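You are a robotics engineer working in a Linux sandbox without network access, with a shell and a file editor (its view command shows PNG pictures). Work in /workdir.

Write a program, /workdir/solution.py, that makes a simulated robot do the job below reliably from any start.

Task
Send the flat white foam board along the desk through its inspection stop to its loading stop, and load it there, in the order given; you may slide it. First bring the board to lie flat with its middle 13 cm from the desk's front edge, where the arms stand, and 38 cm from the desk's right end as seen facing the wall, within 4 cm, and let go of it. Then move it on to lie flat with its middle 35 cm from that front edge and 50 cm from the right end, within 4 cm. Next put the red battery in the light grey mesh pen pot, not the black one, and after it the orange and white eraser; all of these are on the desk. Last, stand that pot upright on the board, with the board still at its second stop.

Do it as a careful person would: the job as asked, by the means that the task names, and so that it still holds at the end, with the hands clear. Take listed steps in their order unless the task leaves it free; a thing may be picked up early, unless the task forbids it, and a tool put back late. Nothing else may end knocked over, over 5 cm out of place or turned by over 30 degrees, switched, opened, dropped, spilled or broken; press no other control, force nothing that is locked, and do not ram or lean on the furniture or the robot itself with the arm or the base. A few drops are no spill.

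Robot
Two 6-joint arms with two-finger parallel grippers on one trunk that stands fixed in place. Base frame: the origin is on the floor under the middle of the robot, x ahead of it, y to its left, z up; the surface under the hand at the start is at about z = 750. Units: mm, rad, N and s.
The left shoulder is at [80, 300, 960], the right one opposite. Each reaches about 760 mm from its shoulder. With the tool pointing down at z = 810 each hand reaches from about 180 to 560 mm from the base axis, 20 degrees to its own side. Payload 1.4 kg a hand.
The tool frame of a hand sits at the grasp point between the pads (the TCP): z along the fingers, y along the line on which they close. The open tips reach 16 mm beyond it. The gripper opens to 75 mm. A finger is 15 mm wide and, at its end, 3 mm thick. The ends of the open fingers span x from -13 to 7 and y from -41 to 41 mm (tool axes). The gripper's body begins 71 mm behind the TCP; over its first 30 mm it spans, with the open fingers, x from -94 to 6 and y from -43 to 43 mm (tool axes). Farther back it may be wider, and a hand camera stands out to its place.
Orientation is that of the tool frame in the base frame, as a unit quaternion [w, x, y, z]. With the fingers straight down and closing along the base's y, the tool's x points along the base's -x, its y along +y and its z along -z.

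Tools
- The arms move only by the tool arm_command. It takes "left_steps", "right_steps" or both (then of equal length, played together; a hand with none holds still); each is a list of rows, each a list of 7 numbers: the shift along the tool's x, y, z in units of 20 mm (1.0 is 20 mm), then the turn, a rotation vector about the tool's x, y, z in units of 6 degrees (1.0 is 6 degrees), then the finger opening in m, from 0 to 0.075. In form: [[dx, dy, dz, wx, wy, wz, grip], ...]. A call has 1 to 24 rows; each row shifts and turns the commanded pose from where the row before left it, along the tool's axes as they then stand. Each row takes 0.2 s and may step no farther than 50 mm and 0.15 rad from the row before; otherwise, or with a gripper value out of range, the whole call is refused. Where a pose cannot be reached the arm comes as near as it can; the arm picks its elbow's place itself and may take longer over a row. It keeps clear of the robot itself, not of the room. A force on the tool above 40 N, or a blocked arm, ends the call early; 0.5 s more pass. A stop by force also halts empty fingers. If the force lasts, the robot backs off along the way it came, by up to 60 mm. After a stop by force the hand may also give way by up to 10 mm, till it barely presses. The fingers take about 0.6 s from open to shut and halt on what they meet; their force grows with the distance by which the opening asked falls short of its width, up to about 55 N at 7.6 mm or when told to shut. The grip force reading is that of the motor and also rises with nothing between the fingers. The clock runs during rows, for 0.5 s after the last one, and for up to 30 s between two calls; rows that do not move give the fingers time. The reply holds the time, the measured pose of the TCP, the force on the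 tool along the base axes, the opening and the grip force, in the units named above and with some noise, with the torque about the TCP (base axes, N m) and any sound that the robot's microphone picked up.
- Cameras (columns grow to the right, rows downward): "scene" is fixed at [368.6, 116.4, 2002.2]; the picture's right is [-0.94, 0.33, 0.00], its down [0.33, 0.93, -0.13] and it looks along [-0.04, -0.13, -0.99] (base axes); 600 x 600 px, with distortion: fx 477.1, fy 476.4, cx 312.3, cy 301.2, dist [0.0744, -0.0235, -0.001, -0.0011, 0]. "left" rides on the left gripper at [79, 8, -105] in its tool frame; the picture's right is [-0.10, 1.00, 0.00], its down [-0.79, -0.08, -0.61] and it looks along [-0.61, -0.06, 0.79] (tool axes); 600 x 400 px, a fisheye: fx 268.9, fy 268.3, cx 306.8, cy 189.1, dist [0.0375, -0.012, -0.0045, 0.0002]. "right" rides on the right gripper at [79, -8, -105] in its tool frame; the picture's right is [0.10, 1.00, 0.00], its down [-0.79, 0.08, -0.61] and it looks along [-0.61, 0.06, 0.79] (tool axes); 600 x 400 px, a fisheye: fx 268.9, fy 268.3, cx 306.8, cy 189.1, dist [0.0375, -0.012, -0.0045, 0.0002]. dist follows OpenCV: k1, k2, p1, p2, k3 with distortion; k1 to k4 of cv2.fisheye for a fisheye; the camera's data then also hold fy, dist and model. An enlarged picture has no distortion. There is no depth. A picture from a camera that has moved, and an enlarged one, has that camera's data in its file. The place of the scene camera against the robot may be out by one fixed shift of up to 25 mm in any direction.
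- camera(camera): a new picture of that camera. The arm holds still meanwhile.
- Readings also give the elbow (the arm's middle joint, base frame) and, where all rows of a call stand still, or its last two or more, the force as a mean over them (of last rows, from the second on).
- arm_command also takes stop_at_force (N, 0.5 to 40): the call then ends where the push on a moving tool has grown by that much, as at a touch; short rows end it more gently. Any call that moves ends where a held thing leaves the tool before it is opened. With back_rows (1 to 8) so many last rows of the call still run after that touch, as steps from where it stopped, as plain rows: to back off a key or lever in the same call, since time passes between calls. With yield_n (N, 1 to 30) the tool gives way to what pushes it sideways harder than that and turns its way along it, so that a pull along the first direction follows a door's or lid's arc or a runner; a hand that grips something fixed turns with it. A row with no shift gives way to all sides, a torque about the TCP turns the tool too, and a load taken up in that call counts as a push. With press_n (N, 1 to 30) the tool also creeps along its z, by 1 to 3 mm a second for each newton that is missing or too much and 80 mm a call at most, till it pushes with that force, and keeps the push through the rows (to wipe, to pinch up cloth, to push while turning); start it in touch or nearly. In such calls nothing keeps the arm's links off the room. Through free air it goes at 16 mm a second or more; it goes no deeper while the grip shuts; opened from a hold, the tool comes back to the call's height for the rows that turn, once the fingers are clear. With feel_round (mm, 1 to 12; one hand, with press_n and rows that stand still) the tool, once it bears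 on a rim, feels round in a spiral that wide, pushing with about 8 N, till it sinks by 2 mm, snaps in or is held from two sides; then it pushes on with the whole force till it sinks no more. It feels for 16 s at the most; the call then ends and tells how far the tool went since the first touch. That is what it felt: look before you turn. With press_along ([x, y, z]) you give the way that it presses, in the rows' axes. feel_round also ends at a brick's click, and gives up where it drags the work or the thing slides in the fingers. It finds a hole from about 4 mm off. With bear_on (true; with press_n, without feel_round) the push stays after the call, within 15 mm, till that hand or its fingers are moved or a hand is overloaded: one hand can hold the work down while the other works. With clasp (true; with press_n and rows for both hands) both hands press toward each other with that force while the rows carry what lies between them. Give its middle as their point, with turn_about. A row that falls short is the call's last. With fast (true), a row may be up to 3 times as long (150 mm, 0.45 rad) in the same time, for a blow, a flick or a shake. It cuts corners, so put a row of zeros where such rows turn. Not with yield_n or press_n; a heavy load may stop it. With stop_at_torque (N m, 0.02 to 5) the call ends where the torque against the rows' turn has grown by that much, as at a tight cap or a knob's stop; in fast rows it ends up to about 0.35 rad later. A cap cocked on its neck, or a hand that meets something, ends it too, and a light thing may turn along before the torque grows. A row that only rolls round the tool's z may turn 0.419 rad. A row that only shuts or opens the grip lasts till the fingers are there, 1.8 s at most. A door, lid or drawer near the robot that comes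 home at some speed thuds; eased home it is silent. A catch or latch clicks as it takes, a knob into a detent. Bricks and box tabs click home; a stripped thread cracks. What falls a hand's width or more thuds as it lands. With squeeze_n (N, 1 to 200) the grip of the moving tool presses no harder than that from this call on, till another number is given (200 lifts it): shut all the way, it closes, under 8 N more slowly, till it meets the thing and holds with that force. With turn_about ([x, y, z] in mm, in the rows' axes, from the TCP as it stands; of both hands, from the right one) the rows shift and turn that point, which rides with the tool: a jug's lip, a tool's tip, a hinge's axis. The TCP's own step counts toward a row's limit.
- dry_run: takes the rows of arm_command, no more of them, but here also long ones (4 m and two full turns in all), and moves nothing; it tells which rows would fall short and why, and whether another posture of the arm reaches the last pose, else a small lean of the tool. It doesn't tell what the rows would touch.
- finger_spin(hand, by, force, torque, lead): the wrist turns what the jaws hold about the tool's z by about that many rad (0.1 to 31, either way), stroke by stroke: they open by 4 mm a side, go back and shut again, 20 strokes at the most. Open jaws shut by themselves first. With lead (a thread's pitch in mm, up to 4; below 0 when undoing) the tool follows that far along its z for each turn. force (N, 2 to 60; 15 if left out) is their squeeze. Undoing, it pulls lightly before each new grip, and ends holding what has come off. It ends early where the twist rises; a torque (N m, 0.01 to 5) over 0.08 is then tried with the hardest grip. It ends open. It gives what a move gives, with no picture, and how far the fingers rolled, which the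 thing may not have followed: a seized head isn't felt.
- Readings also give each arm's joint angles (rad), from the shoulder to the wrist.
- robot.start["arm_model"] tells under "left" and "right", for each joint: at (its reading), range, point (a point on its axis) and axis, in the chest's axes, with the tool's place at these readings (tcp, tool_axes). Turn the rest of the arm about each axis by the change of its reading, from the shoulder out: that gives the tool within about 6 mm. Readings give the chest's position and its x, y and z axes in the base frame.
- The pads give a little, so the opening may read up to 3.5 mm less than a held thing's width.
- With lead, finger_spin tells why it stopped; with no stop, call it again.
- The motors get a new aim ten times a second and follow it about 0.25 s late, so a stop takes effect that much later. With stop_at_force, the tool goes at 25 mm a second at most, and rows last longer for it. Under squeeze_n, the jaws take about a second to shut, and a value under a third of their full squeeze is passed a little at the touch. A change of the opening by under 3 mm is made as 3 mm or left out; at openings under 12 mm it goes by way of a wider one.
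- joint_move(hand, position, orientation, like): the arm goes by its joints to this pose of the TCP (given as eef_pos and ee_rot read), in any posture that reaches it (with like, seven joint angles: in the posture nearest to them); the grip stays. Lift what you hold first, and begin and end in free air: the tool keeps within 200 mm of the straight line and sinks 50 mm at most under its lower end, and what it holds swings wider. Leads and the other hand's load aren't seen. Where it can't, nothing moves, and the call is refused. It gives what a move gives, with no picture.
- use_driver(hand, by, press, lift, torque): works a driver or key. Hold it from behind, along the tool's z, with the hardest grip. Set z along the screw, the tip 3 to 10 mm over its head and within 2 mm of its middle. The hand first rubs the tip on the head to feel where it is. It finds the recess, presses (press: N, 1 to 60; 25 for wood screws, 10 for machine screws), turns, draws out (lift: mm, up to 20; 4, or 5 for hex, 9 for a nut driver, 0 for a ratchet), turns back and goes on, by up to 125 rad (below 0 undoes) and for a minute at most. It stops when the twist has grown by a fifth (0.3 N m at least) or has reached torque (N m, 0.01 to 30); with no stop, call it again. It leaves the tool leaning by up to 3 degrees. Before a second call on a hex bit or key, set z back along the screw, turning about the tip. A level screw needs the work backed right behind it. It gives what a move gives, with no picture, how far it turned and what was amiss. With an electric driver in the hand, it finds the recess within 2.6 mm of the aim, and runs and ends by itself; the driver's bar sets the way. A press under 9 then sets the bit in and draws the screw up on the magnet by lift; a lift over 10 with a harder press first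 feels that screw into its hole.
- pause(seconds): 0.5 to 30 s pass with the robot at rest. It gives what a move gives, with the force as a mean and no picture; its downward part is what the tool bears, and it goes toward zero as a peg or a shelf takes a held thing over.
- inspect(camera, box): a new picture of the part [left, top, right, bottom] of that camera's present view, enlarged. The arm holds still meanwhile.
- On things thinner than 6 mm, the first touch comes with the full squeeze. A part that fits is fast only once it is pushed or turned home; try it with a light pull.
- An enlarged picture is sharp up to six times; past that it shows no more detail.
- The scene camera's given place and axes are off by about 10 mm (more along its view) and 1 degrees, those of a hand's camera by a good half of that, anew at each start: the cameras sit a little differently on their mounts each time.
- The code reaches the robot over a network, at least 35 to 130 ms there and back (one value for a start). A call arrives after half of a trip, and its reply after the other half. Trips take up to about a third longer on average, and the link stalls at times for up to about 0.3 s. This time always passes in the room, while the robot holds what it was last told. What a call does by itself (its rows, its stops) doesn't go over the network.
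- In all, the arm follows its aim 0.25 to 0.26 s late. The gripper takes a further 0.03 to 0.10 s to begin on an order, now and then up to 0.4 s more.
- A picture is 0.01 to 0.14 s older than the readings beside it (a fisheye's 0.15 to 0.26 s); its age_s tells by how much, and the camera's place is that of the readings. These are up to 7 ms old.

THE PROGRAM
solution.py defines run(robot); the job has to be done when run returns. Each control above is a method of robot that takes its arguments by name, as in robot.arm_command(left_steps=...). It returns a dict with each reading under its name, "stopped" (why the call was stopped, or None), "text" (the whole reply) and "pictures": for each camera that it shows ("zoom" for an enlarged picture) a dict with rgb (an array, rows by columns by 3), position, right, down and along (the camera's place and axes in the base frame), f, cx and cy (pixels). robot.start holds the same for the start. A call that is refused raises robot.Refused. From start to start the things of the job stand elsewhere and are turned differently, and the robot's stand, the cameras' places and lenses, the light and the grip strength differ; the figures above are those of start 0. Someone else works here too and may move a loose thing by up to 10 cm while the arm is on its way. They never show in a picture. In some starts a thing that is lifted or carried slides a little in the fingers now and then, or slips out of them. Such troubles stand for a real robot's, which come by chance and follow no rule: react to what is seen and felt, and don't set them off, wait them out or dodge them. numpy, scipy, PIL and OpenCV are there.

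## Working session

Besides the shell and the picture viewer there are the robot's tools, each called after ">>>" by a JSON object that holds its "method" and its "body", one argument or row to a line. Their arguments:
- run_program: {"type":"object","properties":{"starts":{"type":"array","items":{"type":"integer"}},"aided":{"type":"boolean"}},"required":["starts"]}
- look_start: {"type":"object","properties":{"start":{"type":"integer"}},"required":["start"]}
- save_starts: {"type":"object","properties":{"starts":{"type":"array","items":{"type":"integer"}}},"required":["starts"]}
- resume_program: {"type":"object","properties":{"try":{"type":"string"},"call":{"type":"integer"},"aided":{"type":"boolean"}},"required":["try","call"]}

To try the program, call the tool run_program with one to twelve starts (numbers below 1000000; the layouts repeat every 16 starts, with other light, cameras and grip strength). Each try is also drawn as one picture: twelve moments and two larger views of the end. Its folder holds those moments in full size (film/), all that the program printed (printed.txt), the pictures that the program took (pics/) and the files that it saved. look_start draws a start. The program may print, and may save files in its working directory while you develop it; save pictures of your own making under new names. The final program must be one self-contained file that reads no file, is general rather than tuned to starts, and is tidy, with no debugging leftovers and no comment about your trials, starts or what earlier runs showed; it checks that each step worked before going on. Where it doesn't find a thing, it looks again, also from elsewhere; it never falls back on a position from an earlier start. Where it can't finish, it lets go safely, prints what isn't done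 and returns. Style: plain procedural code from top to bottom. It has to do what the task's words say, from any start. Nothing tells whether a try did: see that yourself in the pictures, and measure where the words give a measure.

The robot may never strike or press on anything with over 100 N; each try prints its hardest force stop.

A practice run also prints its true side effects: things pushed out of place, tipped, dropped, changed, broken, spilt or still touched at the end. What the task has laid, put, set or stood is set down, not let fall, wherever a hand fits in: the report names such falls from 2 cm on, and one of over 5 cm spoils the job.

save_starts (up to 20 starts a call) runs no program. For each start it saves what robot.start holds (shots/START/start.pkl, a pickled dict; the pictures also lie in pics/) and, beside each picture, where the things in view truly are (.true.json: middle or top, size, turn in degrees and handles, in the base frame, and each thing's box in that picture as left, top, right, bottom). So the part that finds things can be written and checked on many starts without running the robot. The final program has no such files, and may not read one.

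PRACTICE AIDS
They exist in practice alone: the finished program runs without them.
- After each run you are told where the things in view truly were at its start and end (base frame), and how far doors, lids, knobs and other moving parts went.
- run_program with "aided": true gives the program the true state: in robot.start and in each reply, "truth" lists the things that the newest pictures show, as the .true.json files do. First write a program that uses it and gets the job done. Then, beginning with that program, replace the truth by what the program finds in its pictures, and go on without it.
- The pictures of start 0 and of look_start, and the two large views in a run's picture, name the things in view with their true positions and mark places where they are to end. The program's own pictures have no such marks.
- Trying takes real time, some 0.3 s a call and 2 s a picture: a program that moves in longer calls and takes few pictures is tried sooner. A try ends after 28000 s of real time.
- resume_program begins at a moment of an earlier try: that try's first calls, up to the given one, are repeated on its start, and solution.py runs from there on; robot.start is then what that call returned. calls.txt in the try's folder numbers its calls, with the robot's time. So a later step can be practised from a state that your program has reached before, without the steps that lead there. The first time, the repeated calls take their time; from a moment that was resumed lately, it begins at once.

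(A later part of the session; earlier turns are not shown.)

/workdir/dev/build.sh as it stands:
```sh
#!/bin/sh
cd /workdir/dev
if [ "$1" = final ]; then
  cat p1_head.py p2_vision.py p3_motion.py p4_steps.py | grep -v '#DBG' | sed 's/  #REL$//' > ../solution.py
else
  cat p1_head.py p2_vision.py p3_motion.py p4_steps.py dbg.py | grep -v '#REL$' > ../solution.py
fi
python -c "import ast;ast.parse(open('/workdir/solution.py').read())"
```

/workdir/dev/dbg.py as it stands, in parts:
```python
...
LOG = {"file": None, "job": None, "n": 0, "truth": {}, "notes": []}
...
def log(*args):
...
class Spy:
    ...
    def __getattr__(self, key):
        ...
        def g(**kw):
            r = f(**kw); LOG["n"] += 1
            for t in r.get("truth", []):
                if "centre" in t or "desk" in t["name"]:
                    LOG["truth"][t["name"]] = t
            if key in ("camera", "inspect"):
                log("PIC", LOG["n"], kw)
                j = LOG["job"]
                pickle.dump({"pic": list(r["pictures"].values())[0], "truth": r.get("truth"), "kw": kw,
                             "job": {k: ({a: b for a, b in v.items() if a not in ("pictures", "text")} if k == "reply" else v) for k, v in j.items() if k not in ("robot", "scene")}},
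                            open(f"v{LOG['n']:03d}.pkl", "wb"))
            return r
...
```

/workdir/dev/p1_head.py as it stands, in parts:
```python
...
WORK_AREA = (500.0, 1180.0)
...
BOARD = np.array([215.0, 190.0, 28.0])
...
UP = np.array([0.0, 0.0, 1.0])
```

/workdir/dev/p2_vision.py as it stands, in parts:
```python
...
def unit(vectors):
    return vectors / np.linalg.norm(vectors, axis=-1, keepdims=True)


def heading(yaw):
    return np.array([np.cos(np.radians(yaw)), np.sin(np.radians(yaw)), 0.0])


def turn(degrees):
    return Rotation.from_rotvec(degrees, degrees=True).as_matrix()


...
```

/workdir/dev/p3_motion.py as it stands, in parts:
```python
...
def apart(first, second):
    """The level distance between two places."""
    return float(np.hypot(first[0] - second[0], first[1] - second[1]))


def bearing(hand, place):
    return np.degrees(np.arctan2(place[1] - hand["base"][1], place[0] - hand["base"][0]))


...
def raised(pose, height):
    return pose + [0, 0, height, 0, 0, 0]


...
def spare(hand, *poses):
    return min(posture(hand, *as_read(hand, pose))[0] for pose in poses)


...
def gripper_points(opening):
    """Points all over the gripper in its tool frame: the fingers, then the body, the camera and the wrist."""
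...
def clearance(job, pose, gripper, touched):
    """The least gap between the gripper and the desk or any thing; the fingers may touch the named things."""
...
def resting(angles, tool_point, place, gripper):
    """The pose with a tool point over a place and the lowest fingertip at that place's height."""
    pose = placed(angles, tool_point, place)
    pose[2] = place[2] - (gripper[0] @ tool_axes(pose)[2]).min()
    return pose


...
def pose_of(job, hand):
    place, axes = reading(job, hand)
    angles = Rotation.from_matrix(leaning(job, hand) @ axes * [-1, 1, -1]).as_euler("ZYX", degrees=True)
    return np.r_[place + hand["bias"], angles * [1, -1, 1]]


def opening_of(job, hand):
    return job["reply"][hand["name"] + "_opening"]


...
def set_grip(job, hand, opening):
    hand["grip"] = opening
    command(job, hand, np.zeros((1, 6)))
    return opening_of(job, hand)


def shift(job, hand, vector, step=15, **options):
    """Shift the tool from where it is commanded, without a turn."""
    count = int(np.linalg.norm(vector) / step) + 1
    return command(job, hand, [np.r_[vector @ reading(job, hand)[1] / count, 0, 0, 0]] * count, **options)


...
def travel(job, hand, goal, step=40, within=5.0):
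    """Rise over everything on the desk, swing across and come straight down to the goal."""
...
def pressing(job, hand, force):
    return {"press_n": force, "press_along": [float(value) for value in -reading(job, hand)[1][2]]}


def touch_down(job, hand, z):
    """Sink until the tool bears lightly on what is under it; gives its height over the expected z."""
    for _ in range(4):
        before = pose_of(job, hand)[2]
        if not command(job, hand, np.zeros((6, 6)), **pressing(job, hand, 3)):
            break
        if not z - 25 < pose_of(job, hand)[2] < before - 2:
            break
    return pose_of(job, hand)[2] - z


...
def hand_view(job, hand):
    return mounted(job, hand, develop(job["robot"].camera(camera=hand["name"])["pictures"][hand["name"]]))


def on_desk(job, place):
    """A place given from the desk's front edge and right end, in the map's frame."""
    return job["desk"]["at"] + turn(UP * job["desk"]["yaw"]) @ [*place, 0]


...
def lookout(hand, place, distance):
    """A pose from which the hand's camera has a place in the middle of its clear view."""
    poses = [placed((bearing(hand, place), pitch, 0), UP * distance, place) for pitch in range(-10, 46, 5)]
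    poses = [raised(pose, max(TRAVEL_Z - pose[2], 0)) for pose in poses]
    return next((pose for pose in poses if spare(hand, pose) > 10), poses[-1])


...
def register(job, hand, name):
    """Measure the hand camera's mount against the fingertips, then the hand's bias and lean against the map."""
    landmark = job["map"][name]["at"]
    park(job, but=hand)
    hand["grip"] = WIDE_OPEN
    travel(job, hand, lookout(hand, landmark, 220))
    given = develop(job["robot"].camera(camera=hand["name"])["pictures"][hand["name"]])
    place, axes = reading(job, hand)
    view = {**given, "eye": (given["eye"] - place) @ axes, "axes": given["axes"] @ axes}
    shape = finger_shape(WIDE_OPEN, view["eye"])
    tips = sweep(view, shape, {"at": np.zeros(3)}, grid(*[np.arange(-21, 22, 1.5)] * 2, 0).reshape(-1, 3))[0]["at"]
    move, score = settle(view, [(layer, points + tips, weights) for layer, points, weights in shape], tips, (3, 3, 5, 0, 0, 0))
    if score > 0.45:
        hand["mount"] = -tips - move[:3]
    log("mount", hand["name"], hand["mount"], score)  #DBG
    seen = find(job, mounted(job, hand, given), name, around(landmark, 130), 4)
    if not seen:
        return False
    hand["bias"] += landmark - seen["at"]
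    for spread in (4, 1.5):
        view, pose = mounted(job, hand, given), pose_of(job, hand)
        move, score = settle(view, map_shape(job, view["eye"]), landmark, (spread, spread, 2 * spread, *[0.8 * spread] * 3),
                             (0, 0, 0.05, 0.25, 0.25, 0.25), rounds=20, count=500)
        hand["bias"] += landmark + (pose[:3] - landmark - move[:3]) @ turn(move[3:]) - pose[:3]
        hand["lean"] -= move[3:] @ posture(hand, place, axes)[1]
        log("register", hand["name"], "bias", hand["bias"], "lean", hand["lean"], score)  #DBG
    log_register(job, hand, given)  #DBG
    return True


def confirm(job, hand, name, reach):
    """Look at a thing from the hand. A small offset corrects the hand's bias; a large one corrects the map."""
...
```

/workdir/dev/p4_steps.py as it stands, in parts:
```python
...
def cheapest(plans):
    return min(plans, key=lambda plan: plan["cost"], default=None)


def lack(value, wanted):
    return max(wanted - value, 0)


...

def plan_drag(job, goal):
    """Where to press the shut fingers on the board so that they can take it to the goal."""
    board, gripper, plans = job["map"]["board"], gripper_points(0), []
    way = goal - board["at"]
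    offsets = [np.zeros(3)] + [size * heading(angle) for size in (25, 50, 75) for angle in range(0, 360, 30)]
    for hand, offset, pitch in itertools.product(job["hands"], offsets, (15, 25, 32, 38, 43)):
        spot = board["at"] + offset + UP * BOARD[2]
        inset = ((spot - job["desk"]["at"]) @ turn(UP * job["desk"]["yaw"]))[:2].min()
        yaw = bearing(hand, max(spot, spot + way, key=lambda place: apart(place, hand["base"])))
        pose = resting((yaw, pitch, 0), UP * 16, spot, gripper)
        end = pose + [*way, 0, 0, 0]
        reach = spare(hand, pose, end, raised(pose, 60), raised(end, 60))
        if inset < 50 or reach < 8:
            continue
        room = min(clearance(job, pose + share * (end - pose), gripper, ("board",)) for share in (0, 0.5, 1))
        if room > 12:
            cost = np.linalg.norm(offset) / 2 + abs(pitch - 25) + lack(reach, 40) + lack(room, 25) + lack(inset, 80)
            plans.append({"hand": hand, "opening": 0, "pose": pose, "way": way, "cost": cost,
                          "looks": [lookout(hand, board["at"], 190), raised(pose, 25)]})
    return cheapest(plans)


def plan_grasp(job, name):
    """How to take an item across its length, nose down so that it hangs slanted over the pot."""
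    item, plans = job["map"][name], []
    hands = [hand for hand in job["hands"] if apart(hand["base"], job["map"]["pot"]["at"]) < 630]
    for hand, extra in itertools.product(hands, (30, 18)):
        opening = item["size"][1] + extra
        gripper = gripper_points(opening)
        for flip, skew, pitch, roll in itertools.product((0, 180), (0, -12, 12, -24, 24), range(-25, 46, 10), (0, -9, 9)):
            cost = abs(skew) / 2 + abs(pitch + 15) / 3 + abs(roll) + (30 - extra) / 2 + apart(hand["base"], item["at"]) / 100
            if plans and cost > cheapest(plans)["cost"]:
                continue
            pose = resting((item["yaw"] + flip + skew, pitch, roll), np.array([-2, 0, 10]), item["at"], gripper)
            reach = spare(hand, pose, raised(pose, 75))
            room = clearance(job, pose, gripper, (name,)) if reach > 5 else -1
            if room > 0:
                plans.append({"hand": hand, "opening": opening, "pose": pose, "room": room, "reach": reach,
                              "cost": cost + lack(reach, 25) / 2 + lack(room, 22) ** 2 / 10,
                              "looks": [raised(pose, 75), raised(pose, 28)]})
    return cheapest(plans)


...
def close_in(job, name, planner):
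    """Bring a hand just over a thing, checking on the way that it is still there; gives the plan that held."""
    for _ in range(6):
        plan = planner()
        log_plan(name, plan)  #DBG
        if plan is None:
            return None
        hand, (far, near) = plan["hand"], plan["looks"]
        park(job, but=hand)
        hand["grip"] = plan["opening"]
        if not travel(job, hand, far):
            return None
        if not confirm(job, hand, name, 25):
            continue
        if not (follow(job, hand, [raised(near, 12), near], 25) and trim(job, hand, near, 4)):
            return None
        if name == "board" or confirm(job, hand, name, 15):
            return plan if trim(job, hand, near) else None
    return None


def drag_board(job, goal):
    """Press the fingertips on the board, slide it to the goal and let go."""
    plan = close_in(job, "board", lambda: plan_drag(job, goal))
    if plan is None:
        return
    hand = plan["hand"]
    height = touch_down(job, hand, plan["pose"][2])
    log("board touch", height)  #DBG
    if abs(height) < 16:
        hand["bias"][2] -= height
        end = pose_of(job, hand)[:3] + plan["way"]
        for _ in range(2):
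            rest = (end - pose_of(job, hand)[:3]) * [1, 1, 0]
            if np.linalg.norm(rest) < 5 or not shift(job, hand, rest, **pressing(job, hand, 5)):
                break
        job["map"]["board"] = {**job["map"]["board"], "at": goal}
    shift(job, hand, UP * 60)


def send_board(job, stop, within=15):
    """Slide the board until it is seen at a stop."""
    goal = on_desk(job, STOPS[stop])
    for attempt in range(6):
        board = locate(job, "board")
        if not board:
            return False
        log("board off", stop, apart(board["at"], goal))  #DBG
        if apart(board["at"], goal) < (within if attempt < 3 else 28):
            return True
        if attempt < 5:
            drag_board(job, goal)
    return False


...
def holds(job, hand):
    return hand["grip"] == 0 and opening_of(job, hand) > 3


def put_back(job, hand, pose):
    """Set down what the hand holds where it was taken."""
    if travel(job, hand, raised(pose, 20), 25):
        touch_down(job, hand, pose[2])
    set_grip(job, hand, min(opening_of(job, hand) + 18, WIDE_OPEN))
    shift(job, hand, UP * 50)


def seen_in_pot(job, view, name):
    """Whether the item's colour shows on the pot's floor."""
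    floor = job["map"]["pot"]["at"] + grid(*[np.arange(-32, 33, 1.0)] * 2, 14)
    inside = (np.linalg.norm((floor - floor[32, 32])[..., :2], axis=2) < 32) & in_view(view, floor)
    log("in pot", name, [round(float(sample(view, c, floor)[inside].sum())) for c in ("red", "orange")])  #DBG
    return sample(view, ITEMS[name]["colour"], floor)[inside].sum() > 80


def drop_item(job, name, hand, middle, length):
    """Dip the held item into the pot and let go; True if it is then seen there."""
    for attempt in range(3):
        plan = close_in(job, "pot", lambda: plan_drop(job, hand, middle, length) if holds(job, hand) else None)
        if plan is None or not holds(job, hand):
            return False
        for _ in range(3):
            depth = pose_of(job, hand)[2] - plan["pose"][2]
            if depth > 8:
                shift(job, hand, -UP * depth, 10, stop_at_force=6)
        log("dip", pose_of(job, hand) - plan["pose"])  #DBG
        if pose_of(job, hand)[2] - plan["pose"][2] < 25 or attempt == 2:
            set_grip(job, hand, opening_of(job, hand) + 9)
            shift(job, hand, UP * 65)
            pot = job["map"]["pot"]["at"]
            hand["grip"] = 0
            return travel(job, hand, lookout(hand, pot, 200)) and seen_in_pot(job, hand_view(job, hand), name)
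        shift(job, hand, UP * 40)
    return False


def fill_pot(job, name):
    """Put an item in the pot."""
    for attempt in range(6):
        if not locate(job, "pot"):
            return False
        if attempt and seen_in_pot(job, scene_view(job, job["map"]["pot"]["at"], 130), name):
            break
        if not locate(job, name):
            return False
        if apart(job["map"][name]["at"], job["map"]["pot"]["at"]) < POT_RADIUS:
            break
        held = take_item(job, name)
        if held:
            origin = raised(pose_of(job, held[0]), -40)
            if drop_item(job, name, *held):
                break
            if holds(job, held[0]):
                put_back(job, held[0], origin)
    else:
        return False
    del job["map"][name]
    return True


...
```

View /tmp/m.png

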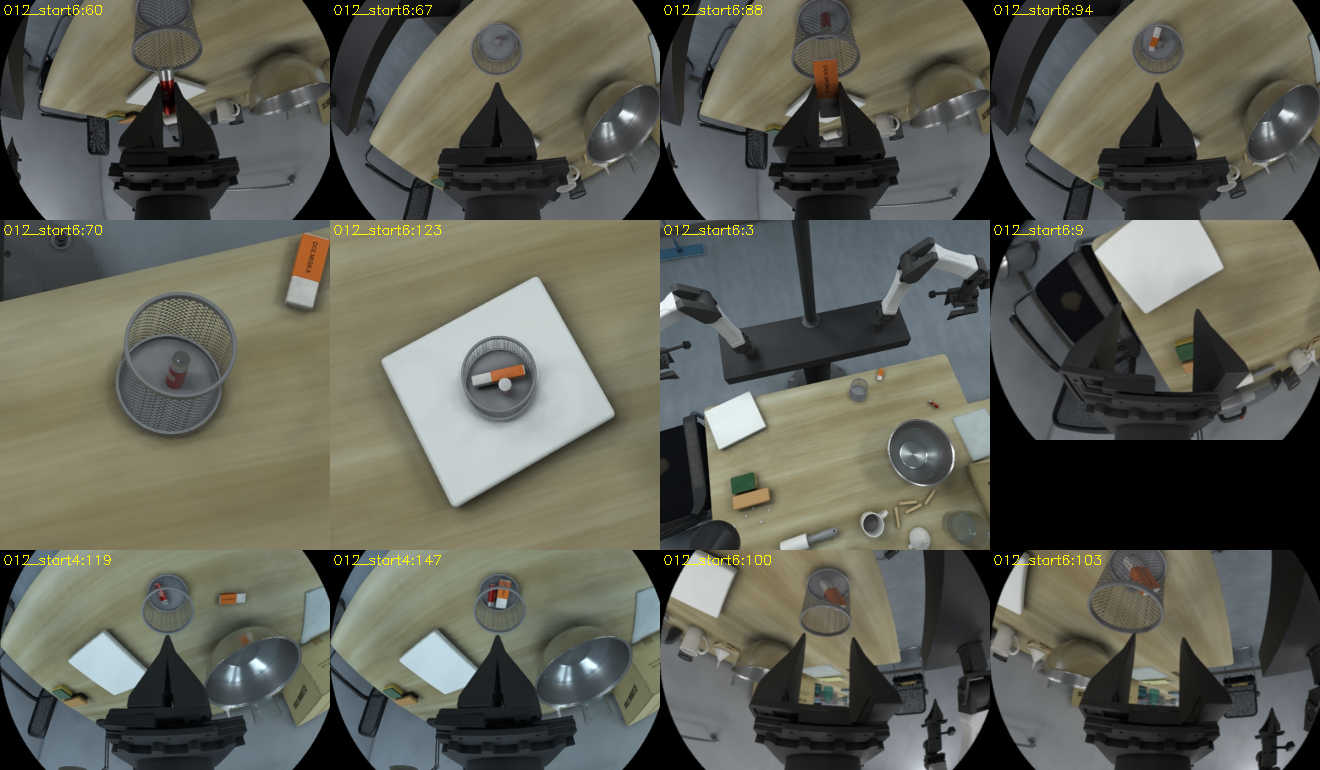

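```bash
cd /workdir/runs; grep -n -i "moved" 006_start0/printed.txt 007_start*/printed.txt | cut -c1-200; head -8 006_start0/calls.txt | cut -c1-100; head -3 007_start3/printed.txt | cut -c1-200; grep -n -i "left the tool" */printed.txt */log.txt | cut -c1-220; cd ../dev; python - <<'E'
import pickle,glob,numpy as np
for r in ('012_start7','012_start13'):
    for f in sorted(glob.glob(f'../runs/{r}/v*.pkl'))[:9]:
        d=pickle.load(open(f,'rb')); print(r,f[-7:],d['job']['reply']['t'],[t['centre'] for t in d['truth'] if t['name']=='foam lid'])
E
```

```text
007_start3/printed.txt:1:moved [331. 401. 757.] (array([402., 454., 757.]), 29.0, 74)
1 1.4 s arm_command
2 2.2 s arm_command
3 3.0 s arm_command
4 3.8 s arm_command
5 4.5 s arm_command
6 5.3 s arm_command
7 6.1 s arm_command
8 6.9 s arm_command
moved [331. 401. 757.] (array([402., 454., 757.]), 29.0, 74)
 t=4.7 left p=[327.7 398.9 891.8] ypr=[30.   9.   0.3] F=[-1.6, 0.6, -2.5] T=[0.02, -0.08, -0.03] o=50.2 g=0.0 st=None
touch t=11.4 left p=[400.3 453.9 766.5] ypr=[28.8  9.5  0.2] F=[0.0, 0.2, 0.4] T=[-0.03, 0.06, 0.01] o=50.2 g=0.1 st=stopped in row 6 (left hand): the force on the tool changed by as much as was asked
006_start0/printed.txt:54:lift t=65.0 left p=[292.4 254.5 919.7] ypr=[17.9  9.6  0.2] F=[-1.5, 0.8, 0.9] T=[-0.01, 0.02, 0.02] o=0.0 g=42.5 st=stopped in row 4 (left hand): the held thing left the tool; the commanded pos
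012_start7 003.pkl 6.6 [[444.0, -371.0, 764.0]]
012_start7 004.pkl 6.6 [[444.0, -371.0, 764.0]]
012_start7 006.pkl 12.8 [[444.0, -371.0, 764.0]]
012_start7 009.pkl 22.2 [[444.0, -371.0, 764.0]]
012_start7 011.pkl 27.3 [[444.0, -371.0, 764.0]]
012_start7 013.pkl 31.6 [[444.0, -371.0, 764.0]]
012_start7 025.pkl 53.9 [[421.0, -56.0, 764.0]]
012_start7 028.pkl 60.7 [[421.0, -56.0, 764.0]]
012_start7 037.pkl 77.3 [[386.0, -156.0, 764.0]]
012_start13 003.pkl 6.8 [[448.0, -321.0, 764.0]]
012_start13 004.pkl 6.8 [[448.0, -321.0, 764.0]]
012_start13 006.pkl 12.5 [[448.0, -321.0, 764.0]]
012_start13 009.pkl 22.3 [[448.0, -321.0, 764.0]]
012_start13 011.pkl 27.5 [[448.0, -321.0, 764.0]]
012_start13 013.pkl 31.9 [[448.0, -321.0, 764.0]]
012_start13 022.pkl 50.4 [[385.0, -206.0, 764.0]]
012_start13 025.pkl 55.9 [[385.0, -206.0, 764.0]]
012_start13 035.pkl 73.2 [[408.0, -146.0, 764.0]]
```

```bash
cd /workdir/dev; export OMP_NUM_THREADS=1; python - <<'E'
s=open('dbg.py').read()
s=s.replace('''            for t in r.get("truth", []):
                if "centre" in t or "desk" in t["name"]:
                    LOG["truth"][t["name"]] = t
''','''            for t in r.get("truth", []):
                if "centre" in t or "desk" in t["name"]:
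                    old = LOG["truth"].get(t["name"])
                    if old and "centre" in t and np.linalg.norm(np.subtract(old["centre"], t["centre"])) > 3:
                        log("   TRUE", LOG["n"], t["name"], old["centre"], "->", t["centre"], "tilt", t.get("tilt"))
                    LOG["truth"][t["name"]] = t
''')
s=s.replace('''            if key in ("camera", "inspect"):
''','''            if key in ("camera", "inspect"):
                if not r.get("truth") and "LEAN" in LOG: return r
''')
open('dbg.py','w').write(s)

s=open('p4_steps.py').read()
a=s.index('def plan_drag'); b=s.index('def plan_grasp')
s=s[:a]+'''def plan_drag(job, goal):
    """Where to press the shut fingers on the board to slide it; pitched too far, their pads lose hold."""
    board, gripper, plans = job["map"]["board"], gripper_points(0), []
    way = goal - board["at"]
    offsets = [np.zeros(3)] + [size * heading(angle) for size in (25, 45, 65) for angle in range(0, 360, 20)]
    for hand, offset, pitch in itertools.product(job["hands"], offsets, (10, 18, 26, 32)):
        spot = board["at"] + offset + UP * BOARD[2]
        inset = ((spot - job["desk"]["at"]) @ turn(UP * job["desk"]["yaw"]))[:2].min()
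        yaw = bearing(hand, max(spot, spot + way, key=lambda place: apart(place, hand["base"])))
        pose = resting((yaw, pitch, 0), UP * 16, spot, gripper)
        end = pose + [*way, 0, 0, 0]
        reach = spare(hand, pose, end, raised(pose, 40), raised(end, 40))
        if inset < 45 or reach < 5:
            continue
        room = min(clearance(job, pose + share * (end - pose), gripper, ("board",)) for share in (0, 0.5, 1))
        if room > 12:
            cost = np.linalg.norm(offset) / 4 + abs(pitch - 17 - 12 * unit(way) @ heading(yaw))
            plans.append({"hand": hand, "opening": 0, "pose": pose, "way": way,
                          "cost": cost + lack(reach, 30) + lack(room, 25) + lack(inset, 70),
                          "looks": [lookout(hand, board["at"], 190), raised(pose, 35)]})
    return cheapest(plans)


'''+s[b:]
s=s.replace('''        if name == "board" or confirm(job, hand, name, 15):
''','''        if confirm(job, hand, name, 20):
''')
a=s.index('''        end = pose_of(job, hand)[:3] + plan["way"]'''); b=s.index('def send_board')
s=s[:a]+'''        shift(job, hand, plan["way"], 8, **pressing(job, hand, 2))
        job["map"]["board"] = {**job["map"]["board"], "at": goal}
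    shift(job, hand, UP * 70, 10)


'''+s[b:]
s=s.replace("def send_board(job, stop, within=15)","def send_board(job, stop, within=18)")
s=s.replace('''        for _ in range(3):
            depth = pose_of(job, hand)[2] - plan["pose"][2]
            if depth > 8:
                shift(job, hand, -UP * depth, 10, stop_at_force=6)
        log("dip", pose_of(job, hand) - plan["pose"])  #DBG
        if pose_of(job, hand)[2] - plan["pose"][2] < 25 or attempt == 2:
            set_grip(job, hand, opening_of(job, hand) + 9)
            shift(job, hand, UP * 65)
            pot = job["map"]["pot"]["at"]
            hand["grip"] = 0
            return travel(job, hand, lookout(hand, pot, 200)) and seen_in_pot(job, hand_view(job, hand), name)
        shift(job, hand, UP * 40)
''','''        if sink_to(job, hand, plan["pose"][2]) < 22 or attempt == 2:
            set_grip(job, hand, opening_of(job, hand) + 9)
            shift(job, hand, UP * 65)
            hand["grip"] = 0
            looks = plan["looks"][0], lookout(hand, job["map"]["pot"]["at"], 200)
            return any(travel(job, hand, pose, within=8) and seen_in_pot(job, hand_view(job, hand), name) for pose in looks)
        shift(job, hand, UP * 50)
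''')
s=s.replace('''    for _ in range(3):
        depth = pose_of(job, hand)[2] - plan["pose"][2]
        if depth > 6:
            shift(job, hand, -UP * depth, 10, stop_at_force=6)
    log("pinch", pose_of(job, hand) - plan["pose"])  #DBG
    if pose_of(job, hand)[2] - plan["pose"][2] < 14 and 3 < set_grip(job, hand, 0) < 25:
''','''    if sink_to(job, hand, plan["pose"][2]) < 12 and 1.5 < set_grip(job, hand, 0) < 25:
''')
s=s.replace('opening_of(job, hand) > 3\n','opening_of(job, hand) > 1.5\n')
s=s.replace('''            origin = raised(pose_of(job, held[0]), -40)
            if drop_item(job, name, *held):
                break
            if holds(job, held[0]):
                put_back(job, held[0], origin)
''','''            hand, origin, bias = held[0], raised(pose_of(job, held[0]), -25), held[0]["bias"].copy()
            dropped = drop_item(job, name, *held)
            hand["bias"] = bias
            if dropped:
                break
            if holds(job, hand):
                put_back(job, hand, origin)
''')
open('p4_steps.py','w').write(s)

s=open('p3_motion.py').read()
s=s.replace('''def touch_down(''','''def sink_to(job, hand, z):
    """Go gently straight down to a height, unless something is in the way; gives what is left of the way."""
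    for _ in range(3):
        before = pose_of(job, hand)[2]
        if before - z < 6:
            break
        shift(job, hand, UP * (z - before), 10, stop_at_force=12)
        if before - pose_of(job, hand)[2] < 2:
            break
    log("sink", pose_of(job, hand)[2] - z)  #DBG
    return pose_of(job, hand)[2] - z


def touch_down(''')
s=s.replace('''    travel(job, hand, lookout(hand, landmark, 220))
''','''    travel(job, hand, lookout(hand, 0.8 * landmark + 0.2 * on_desk(job, np.divide(WORK_AREA, 2)), 220))
''')
open('p3_motion.py','w').write(s)
E
./build.sh; python t3.py | cut -c1-42; cat > sm.sh <<'E'
#!/bin/sh
# compact summary of a run's log
grep -E "plan|touch|confirm|sink|in pot|stopped|TRUE|board off|DONE|None" /workdir/runs/$1/log.txt | sed -E "s/np.float64//g; s/np.int64//g; s/array//g; s/'//g; s/  */ /g; s/\[ /[/g; s/ \]/]/g; s/opening: //; s/ turned False//; s/\.0([],])/\1/g; s/, (way|put|place|room).*//; s/ F \[.*stopped/ stopped/; s/hand: //; s/pose: //; s/ offset//; s/foam lid/board/; s/ tilt 0//; s/, /,/g; s/(DONE \w+ \w+ \w+).*/\1/" | cut -c1-125 | paste -sd'|' | sed -E 's/\| ?[0-9]+\.[0-9] /|/g'
E
chmod +x sm.sh
```

```text
0 r[-15 10  0]c3 r[19 26 0]c3 l[ 75 -15  0
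1 r[-29 10  0]c2 r[17 32 0]c5 l[ 6 -15  0]
2 r[16 10 0]c3 r[28 32 0]c14 l[38 35 0]c21
3 r[ 6 10 0]c3 r[23 32 0]c9 l[ 30 -15  0]c
4 r[-16 10  0]c2 r[23 32 0]c9 l[ 76 -15  0
5 r[17 26 0]c1 r[23 32 0]c9 l[ 60 -15  0]c
6 r[19 26 0]c3 r[23 26 0]c3 l[40 -5 0]c8o4
7 r[-10 10  0]c3 r[28 32 0]c14 l[137 -15  
8 r[17 18 0]c2 r[23 32 0]c9 l[102 -15  0]c
9 r[-20 10  0]c0 r[19 26 0]c3 l[-79 -15  0
10 r[-3 10 0]c2 r[23 32 0]c9 l[ 24 -15  0]
11 r[27 26 0]c0 r[28 32 0]c3 l[15 35 0]c21
12 r[27 26 0]c3 r[28 32 0]c3 l[342 -15  0]
13 r[-3 10 0]c4 r[28 32 0]c14 l[ 94 -15 -9
14 r[ 9 18 0]c3 r[17 32 0]c5 l[-20 45 -9]c
15 r[-17 10  0]c1 r[19 26 0]c3 l[293 -15  
```

>>> {"method": "run_program", "body": {
  "starts": [1,2,5,7,13,14],
  "aided": true
}}

```text
start 1: the program ran to its end; ended at 215 s after 127 calls; force stops 0; side effects: none; picture: runs/014_start1/film.png
truly, at the start (base frame, mm): foam lid middle [391.0, -486.0, 764.0], turned -112.0 degrees; desk front strip top [415.0, -25.0, 750.0], turned -90.0 degrees; wide desk top top [720.0, -70.0, 750.0], turned -90.0 degrees; aa battery middle [391.0, 154.0, 757.0], turned 6.0 degrees; pen pot top [370.0, 55.0, 754.0], turned 47.0 degrees; eraser middle [292.0, 175.0, 756.0], turned 80.0 degrees; pen pot middle [370.0, 55.0, 799.0], turned 47.0 degrees; water bowl middle [710.0, 240.0, 812.0], turned -90.0 degrees; white dry wipe middle [690.0, 564.0, 752.0], its own corners [[585.0, 639.0, 751.0], [587.0, 639.0, 752.0], [786.0, 649.0, 751.0], [782.0, 650.0, 751.0]], 52% lying open; sponge middle [650.0, -480.0, 766.0]
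truly, at the end (base frame, mm): foam lid middle [630.0, -128.0, 764.0], turned -111.0 degrees; desk front strip top [415.0, -25.0, 750.0], turned -90.0 degrees; wide desk top top [720.0, -70.0, 750.0], turned -90.0 degrees; aa battery middle [652.0, -124.0, 789.0], turned -77.0 degrees; pen pot top [640.0, -125.0, 782.0], turned 4.0 degrees; eraser middle [631.0, -130.0, 793.0], turned -59.0 degrees; pen pot middle [640.0, -125.0, 827.0], turned 4.0 degrees
truly, parts that move: peg leg turns from 0 (shut) to 11 (open) degrees: -0 at the start, -0 to -0 on the way, -0 at the end; peg leg turns from 0 (shut) to 11 (open) degrees: -0 at the start, -0 to -0 on the way, -0 at the end; peg leg turns from 0 (shut) to 11 (open) degrees: -0 at the start, -0 to -0 on the way, -0 at the end
All done.
t 214.3 calls 127

start 2: the program ran to its end; ended at 218 s after 135 calls; force stops 0; side effects: none; picture: runs/014_start2/film.png
truly, at the start (base frame, mm): foam lid middle [513.0, -171.0, 764.0], turned 98.0 degrees; desk front strip top [415.0, 75.0, 750.0], turned -90.0 degrees; wide desk top top [720.0, 30.0, 750.0], turned -90.0 degrees; aa battery middle [494.0, 345.0, 757.0], turned -142.0 degrees; pen pot top [406.0, 160.0, 754.0], turned 6.0 degrees; eraser middle [403.0, 419.0, 756.0], turned -33.0 degrees; pen pot middle [406.0, 160.0, 799.0], turned 6.0 degrees; sponge middle [650.0, -380.0, 766.0]; water bowl middle [710.0, 340.0, 812.0], turned -90.0 degrees; upholstery brush middle [717.0, -355.0, 770.0], turned -90.0 degrees
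truly, at the end (base frame, mm): foam lid middle [633.0, -27.0, 764.0], turned 98.0 degrees; desk front strip top [415.0, 75.0, 750.0], turned -90.0 degrees; wide desk top top [720.0, 30.0, 750.0], turned -90.0 degrees; aa battery middle [656.0, -13.0, 789.0], turned 105.0 degrees; pen pot top [638.0, -18.0, 782.0], turned -35.0 degrees; eraser middle [635.0, -19.0, 788.0], turned -70.0 degrees; pen pot middle [638.0, -18.0, 827.0], turned -35.0 degrees
truly, parts that move: peg leg turns from 0 (shut) to 11 (open) degrees: -0 at the start, -0 to -0 on the way, -0 at the end; peg leg turns from 0 (shut) to 11 (open) degrees: -0 at the start, -0 to -0 on the way, -0 at the end; peg leg turns from 0 (shut) to 11 (open) degrees: -0 at the start, -0 to -0 on the way, -0 at the end; peg leg turns from 0 (shut) to 11 (open) degrees: -0 at the start, -0 to -0 on the way, -0 at the end
All done.
t 217.8 calls 135

start 5: the program ran to its end; ended at 214 s after 132 calls; force stops 0; side effects: none; picture: runs/014_start5/film.png
truly, at the start (base frame, mm): foam lid middle [361.0, -302.0, 764.0], turned -177.0 degrees; desk front strip top [415.0, 25.0, 750.0], turned -90.0 degrees; wide desk top top [720.0, -20.0, 750.0], turned -90.0 degrees; aa battery middle [388.0, 353.0, 757.0], turned 60.0 degrees; pen pot top [491.0, 188.0, 754.0], turned -33.0 degrees; eraser middle [368.0, 152.0, 756.0], turned 178.0 degrees; pen pot middle [491.0, 188.0, 799.0], turned -33.0 degrees; sponge middle [650.0, -430.0, 766.0]; water bowl middle [710.0, 290.0, 812.0], turned -90.0 degrees; upholstery brush middle [717.0, -405.0, 770.0], turned -90.0 degrees; white dry wipe middle [690.0, 614.0, 752.0], its own corners [[585.0, 689.0, 751.0], [587.0, 689.0,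 752.0], [786.0, 699.0, 751.0], [782.0, 700.0, 751.0]], 52% lying open
truly, at the end (base frame, mm): foam lid middle [632.0, -78.0, 764.0], turned -176.0 degrees; desk front strip top [415.0, 25.0, 750.0], turned -90.0 degrees; wide desk top top [720.0, -20.0, 750.0], turned -90.0 degrees; aa battery middle [628.0, -80.0, 789.0], turned -60.0 degrees; pen pot top [637.0, -77.0, 782.0], turned -78.0 degrees; eraser middle [645.0, -74.0, 793.0], turned 108.0 degrees; pen pot middle [637.0, -77.0, 827.0], turned -78.0 degrees
truly, parts that move: peg leg turns from 0 (shut) to 11 (open) degrees: -0 at the start, -0 to -0 on the way, -0 at the end; peg leg turns from 0 (shut) to 11 (open) degrees: -0 at the start, -0 to -0 on the way, -0 at the end; peg leg turns from 0 (shut) to 11 (open) degrees: -0 at the start, -0 to -0 on the way, -0 at the end; peg leg turns from 0 (shut) to 11 (open) degrees: -0 at the start, -0 to -0 on the way, -0 at the end; peg leg turns from 0 (shut) to 11 (open) degrees: -0 at the start, -0 to -0 on the way, -0 at the end
All done.
t 213.3 calls 132

start 7: the program ran to its end; ended at 230 s after 132 calls; force stops 0; side effects: none; picture: runs/014_start7/film.png
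truly, at the start (base frame, mm): foam lid middle [444.0, -371.0, 764.0], turned -97.0 degrees; desk front strip top [415.0, 75.0, 750.0], turned -90.0 degrees; wide desk top top [720.0, 30.0, 750.0], turned -90.0 degrees; aa battery middle [486.0, 456.0, 757.0], turned 137.0 degrees; pen pot top [509.0, 161.0, 754.0], turned 7.0 degrees; eraser middle [324.0, 262.0, 756.0], turned -173.0 degrees; pen pot middle [509.0, 161.0, 799.0], turned 7.0 degrees; water bowl middle [710.0, 340.0, 812.0], turned -90.0 degrees; sponge middle [650.0, -380.0, 766.0]; upholstery brush middle [717.0, -355.0, 770.0], turned -90.0 degrees
truly, at the end (base frame, mm): foam lid middle [626.0, -16.0, 764.0], turned -96.0 degrees; desk front strip top [415.0, 75.0, 750.0], turned -90.0 degrees; wide desk top top [720.0, 30.0, 750.0], turned -90.0 degrees; aa battery middle [641.0, -15.0, 789.0], turned -39.0 degrees; pen pot top [641.0, -7.0, 782.0], turned -11.0 degrees; eraser middle [645.0, -1.0, 793.0], turned 141.0 degrees; pen pot middle [641.0, -7.0, 827.0], turned -11.0 degrees
truly, parts that move: peg leg turns from 0 (shut) to 11 (open) degrees: -0 at the start, -0 to -0 on the way, -0 at the end; peg leg turns from 0 (shut) to 11 (open) degrees: -0 at the start, -0 to -0 on the way, -0 at the end; peg leg turns from 0 (shut) to 11 (open) degrees: -0 at the start, -0 to -0 on the way, -0 at the end; peg leg turns from 0 (shut) to 11 (open) degrees: -0 at the start, -0 to -0 on the way, -0 at the end; peg leg turns from 0 (shut) to 11 (open) degrees: -0 at the start, -0 to -0 on the way, -0 at the end
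All done.
t 229.5 calls 132

start 13: the program ran to its end; ended at 211 s after 125 calls; force stops 0; side effects: none; picture: runs/014_start13/film.png
truly, at the start (base frame, mm): foam lid middle [448.0, -321.0, 764.0], turned -82.0 degrees; desk front strip top [415.0, 75.0, 750.0], turned -90.0 degrees; wide desk top top [720.0, 30.0, 750.0], turned -90.0 degrees; aa battery middle [525.0, 344.0, 757.0], turned 94.0 degrees; pen pot top [447.0, 278.0, 754.0], turned 89.0 degrees; eraser middle [340.0, 187.0, 756.0], turned 168.0 degrees; pen pot middle [447.0, 278.0, 799.0], turned 89.0 degrees; sponge middle [650.0, -380.0, 766.0]; water bowl middle [710.0, 340.0, 812.0], turned -90.0 degrees; upholstery brush middle [717.0, -355.0, 770.0], turned -90.0 degrees; paper scrap middle [775.0, -300.0, 753.0], turned -90.0 degrees; paper scrap middle [775.0, -390.0, 753.0], turned 10.0 degrees; paper scrap middle [810.0, -335.0, 754.0], turned -40.0 degrees; paper scrap middle [800.0, -440.0, 754.0], turned 60.0 degrees
truly, at the end (base frame, mm): foam lid middle [638.0, -31.0, 764.0], turned -81.0 degrees; desk front strip top [415.0, 75.0, 750.0], turned -90.0 degrees; wide desk top top [720.0, 30.0, 750.0], turned -90.0 degrees; aa battery middle [655.0, -59.0, 807.0], turned 141.0 degrees; pen pot top [639.0, -37.0, 782.0], turned 45.0 degrees; eraser middle [638.0, -40.0, 788.0], turned -166.0 degrees; pen pot middle [639.0, -37.0, 827.0], turned 45.0 degrees
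truly, parts that move: peg leg turns from 0 (shut) to 11 (open) degrees: -0 at the start, -0 to -0 on the way, -0 at the end; peg leg turns from 0 (shut) to 11 (open) degrees: -0 at the start, -0 to -0 on the way, -0 at the end; peg leg turns from 0 (shut) to 11 (open) degrees: -0 at the start, -0 to -0 on the way, -0 at the end; peg leg turns from 0 (shut) to 11 (open) degrees: -0 at the start, -0 to -0 on the way, -0 at the end; peg leg turns from 0 (shut) to 11 (open) degrees: -0 at the start, -0 to -0 on the way, -0 at the end
All done.
t 210.3 calls 125

start 14: the program ran to its end; ended at 319 s after 228 calls; force stops 1, the hardest at 40 N; side effects: water bowl tipped; spilled 604 ml or g; spilled 10 ml, which were soaked up; water bowl was pushed out of place; something was spilt; picture: runs/014_start14/film.png
truly, at the start (base frame, mm): foam lid middle [371.0, -469.0, 764.0], turned -68.0 degrees; desk front strip top [415.0, -25.0, 750.0], turned -90.0 degrees; wide desk top top [720.0, -70.0, 750.0], turned -90.0 degrees; aa battery middle [498.0, 192.0, 757.0], turned -20.0 degrees; pen pot top [514.0, 103.0, 754.0], turned -35.0 degrees; eraser middle [387.0, 69.0, 756.0], turned -42.0 degrees; pen pot middle [514.0, 103.0, 799.0], turned -35.0 degrees; water bowl middle [710.0, 240.0, 812.0], turned -90.0 degrees; sponge middle [650.0, -480.0, 766.0]; upholstery brush middle [717.0, -455.0, 770.0], turned -90.0 degrees; white dry wipe middle [690.0, 564.0, 752.0], its own corners [[585.0, 639.0, 751.0], [587.0, 639.0, 752.0], [786.0, 649.0, 751.0], [782.0, 650.0, 751.0]], 52% lying open
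truly, at the end (base frame, mm): foam lid middle [638.0, -137.0, 764.0], turned -67.0 degrees; desk front strip top [415.0, -25.0, 750.0], turned -90.0 degrees; wide desk top top [720.0, -70.0, 750.0], turned -90.0 degrees; aa battery middle [492.0, 180.0, 757.0], turned -17.0 degrees; pen pot top [513.0, 92.0, 754.0], turned -35.0 degrees; eraser middle [387.0, 69.0, 756.0], turned -42.0 degrees; pen pot middle [513.0, 92.0, 799.0], turned -35.0 degrees
truly, parts that move: peg leg turns from 0 (shut) to 11 (open) degrees: -0 at the start, -0 to -0 on the way, -0 at the end; peg leg turns from 0 (shut) to 11 (open) degrees: -0 at the start, -0 to -0 on the way, -0 at the end; peg leg turns from 0 (shut) to 11 (open) degrees: -0 at the start, -0 to -0 on the way, -0 at the end; peg leg turns from 0 (shut) to 11 (open) degrees: -0 at the start, -0 to -0 on the way, -0 at the end; peg leg turns from 0 (shut) to 11 (open) degrees: -0 at the start, -0 to -0 on the way, -0 at the end
Not done: put the battery in the pot; put the eraser in the pot; stand the pot on the board
t 319.1 calls 228
```

```bash
cd /workdir; ls; ls dev runs; wc -l dev/*.py; cat dev/build.sh dev/sm.sh dev/lg.sh
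```

```text
dev
pics
runs
shots
solution.py
start0
dev:
a1.py
a2.py
a3.py
a4.py
base0.py
build.sh
cam.py
dbg.py
drags.py
e1.py
e2.py
e3.py
e4.py
lg.sh
mont.py
p1_head.py
p2_vision.py
p3_motion.py
p4_steps.py
pics.py
sm.sh
t1.py
t2.py
t3.py
truepose.py
v0.py

runs:
002_start2
003_start8
004_start8
005_start0
005_start12
005_start5
006_start0
007_start3
007_start9
011_start0
012_start1
012_start13
012_start2
012_start3
012_start4
012_start5
012_start6
012_start7
013_start1
013_start13
013_start4
014_start1
014_start13
014_start14
014_start2
014_start5
014_start7
    9 dev/a1.py
   10 dev/a2.py
   18 dev/a3.py
   10 dev/a4.py
   41 dev/base0.py
   21 dev/cam.py
   85 dev/dbg.py
   14 dev/drags.py
   16 dev/e1.py
   14 dev/e2.py
   66 dev/e3.py
   38 dev/e4.py
   12 dev/mont.py
   36 dev/p1_head.py
  324 dev/p2_vision.py
  415 dev/p3_motion.py
  316 dev/p4_steps.py
   11 dev/pics.py
   24 dev/t1.py
   31 dev/t2.py
   29 dev/t3.py
   26 dev/truepose.py
   58 dev/v0.py
 1624 total
#!/bin/sh
cd /workdir/dev
if [ "$1" = final ]; then
  cat p1_head.py p2_vision.py p3_motion.py p4_steps.py | grep -v '#DBG' | sed 's/  #REL$//' > ../solution.py
else
  cat p1_head.py p2_vision.py p3_motion.py p4_steps.py dbg.py | grep -v '#REL$' > ../solution.py
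fi
python -c "import ast;ast.parse(open('/workdir/solution.py').read())"
#!/bin/sh
# compact summary of a run's log
grep -E "plan|touch|confirm|sink|in pot|stopped|TRUE|board off|DONE|None" /workdir/runs/$1/log.txt | sed -E "s/np.float64//g; s/np.int64//g; s/array//g; s/'//g; s/  */ /g; s/\[ /[/g; s/ \]/]/g; s/opening: //; s/ turned False//; s/\.0([],])/\1/g; s/, (way|put|place|room).*//; s/ F \[.*stopped/ stopped/; s/hand: //; s/pose: //; s/ offset//; s/foam lid/board/; s/ tilt 0//; s/, /,/g; s/(DONE \w+ \w+ \w+).*/\1/" | cut -c1-125 | paste -sd'|' | sed -E 's/\| ?[0-9]+\.[0-9] /|/g'
#!/bin/sh
# lg.sh RUN FROM_PATTERN N
grep -v PIC /workdir/runs/$1/log.txt | sed "s/np.float64//g; s/np.int64//g; s/array//g; s/'//g; s/  */ /g; s/\[ /[/g; s/ \]/]/g" | cut -c1-${4:-165} | grep -m1 -A${3:-30} -E "$2"
```

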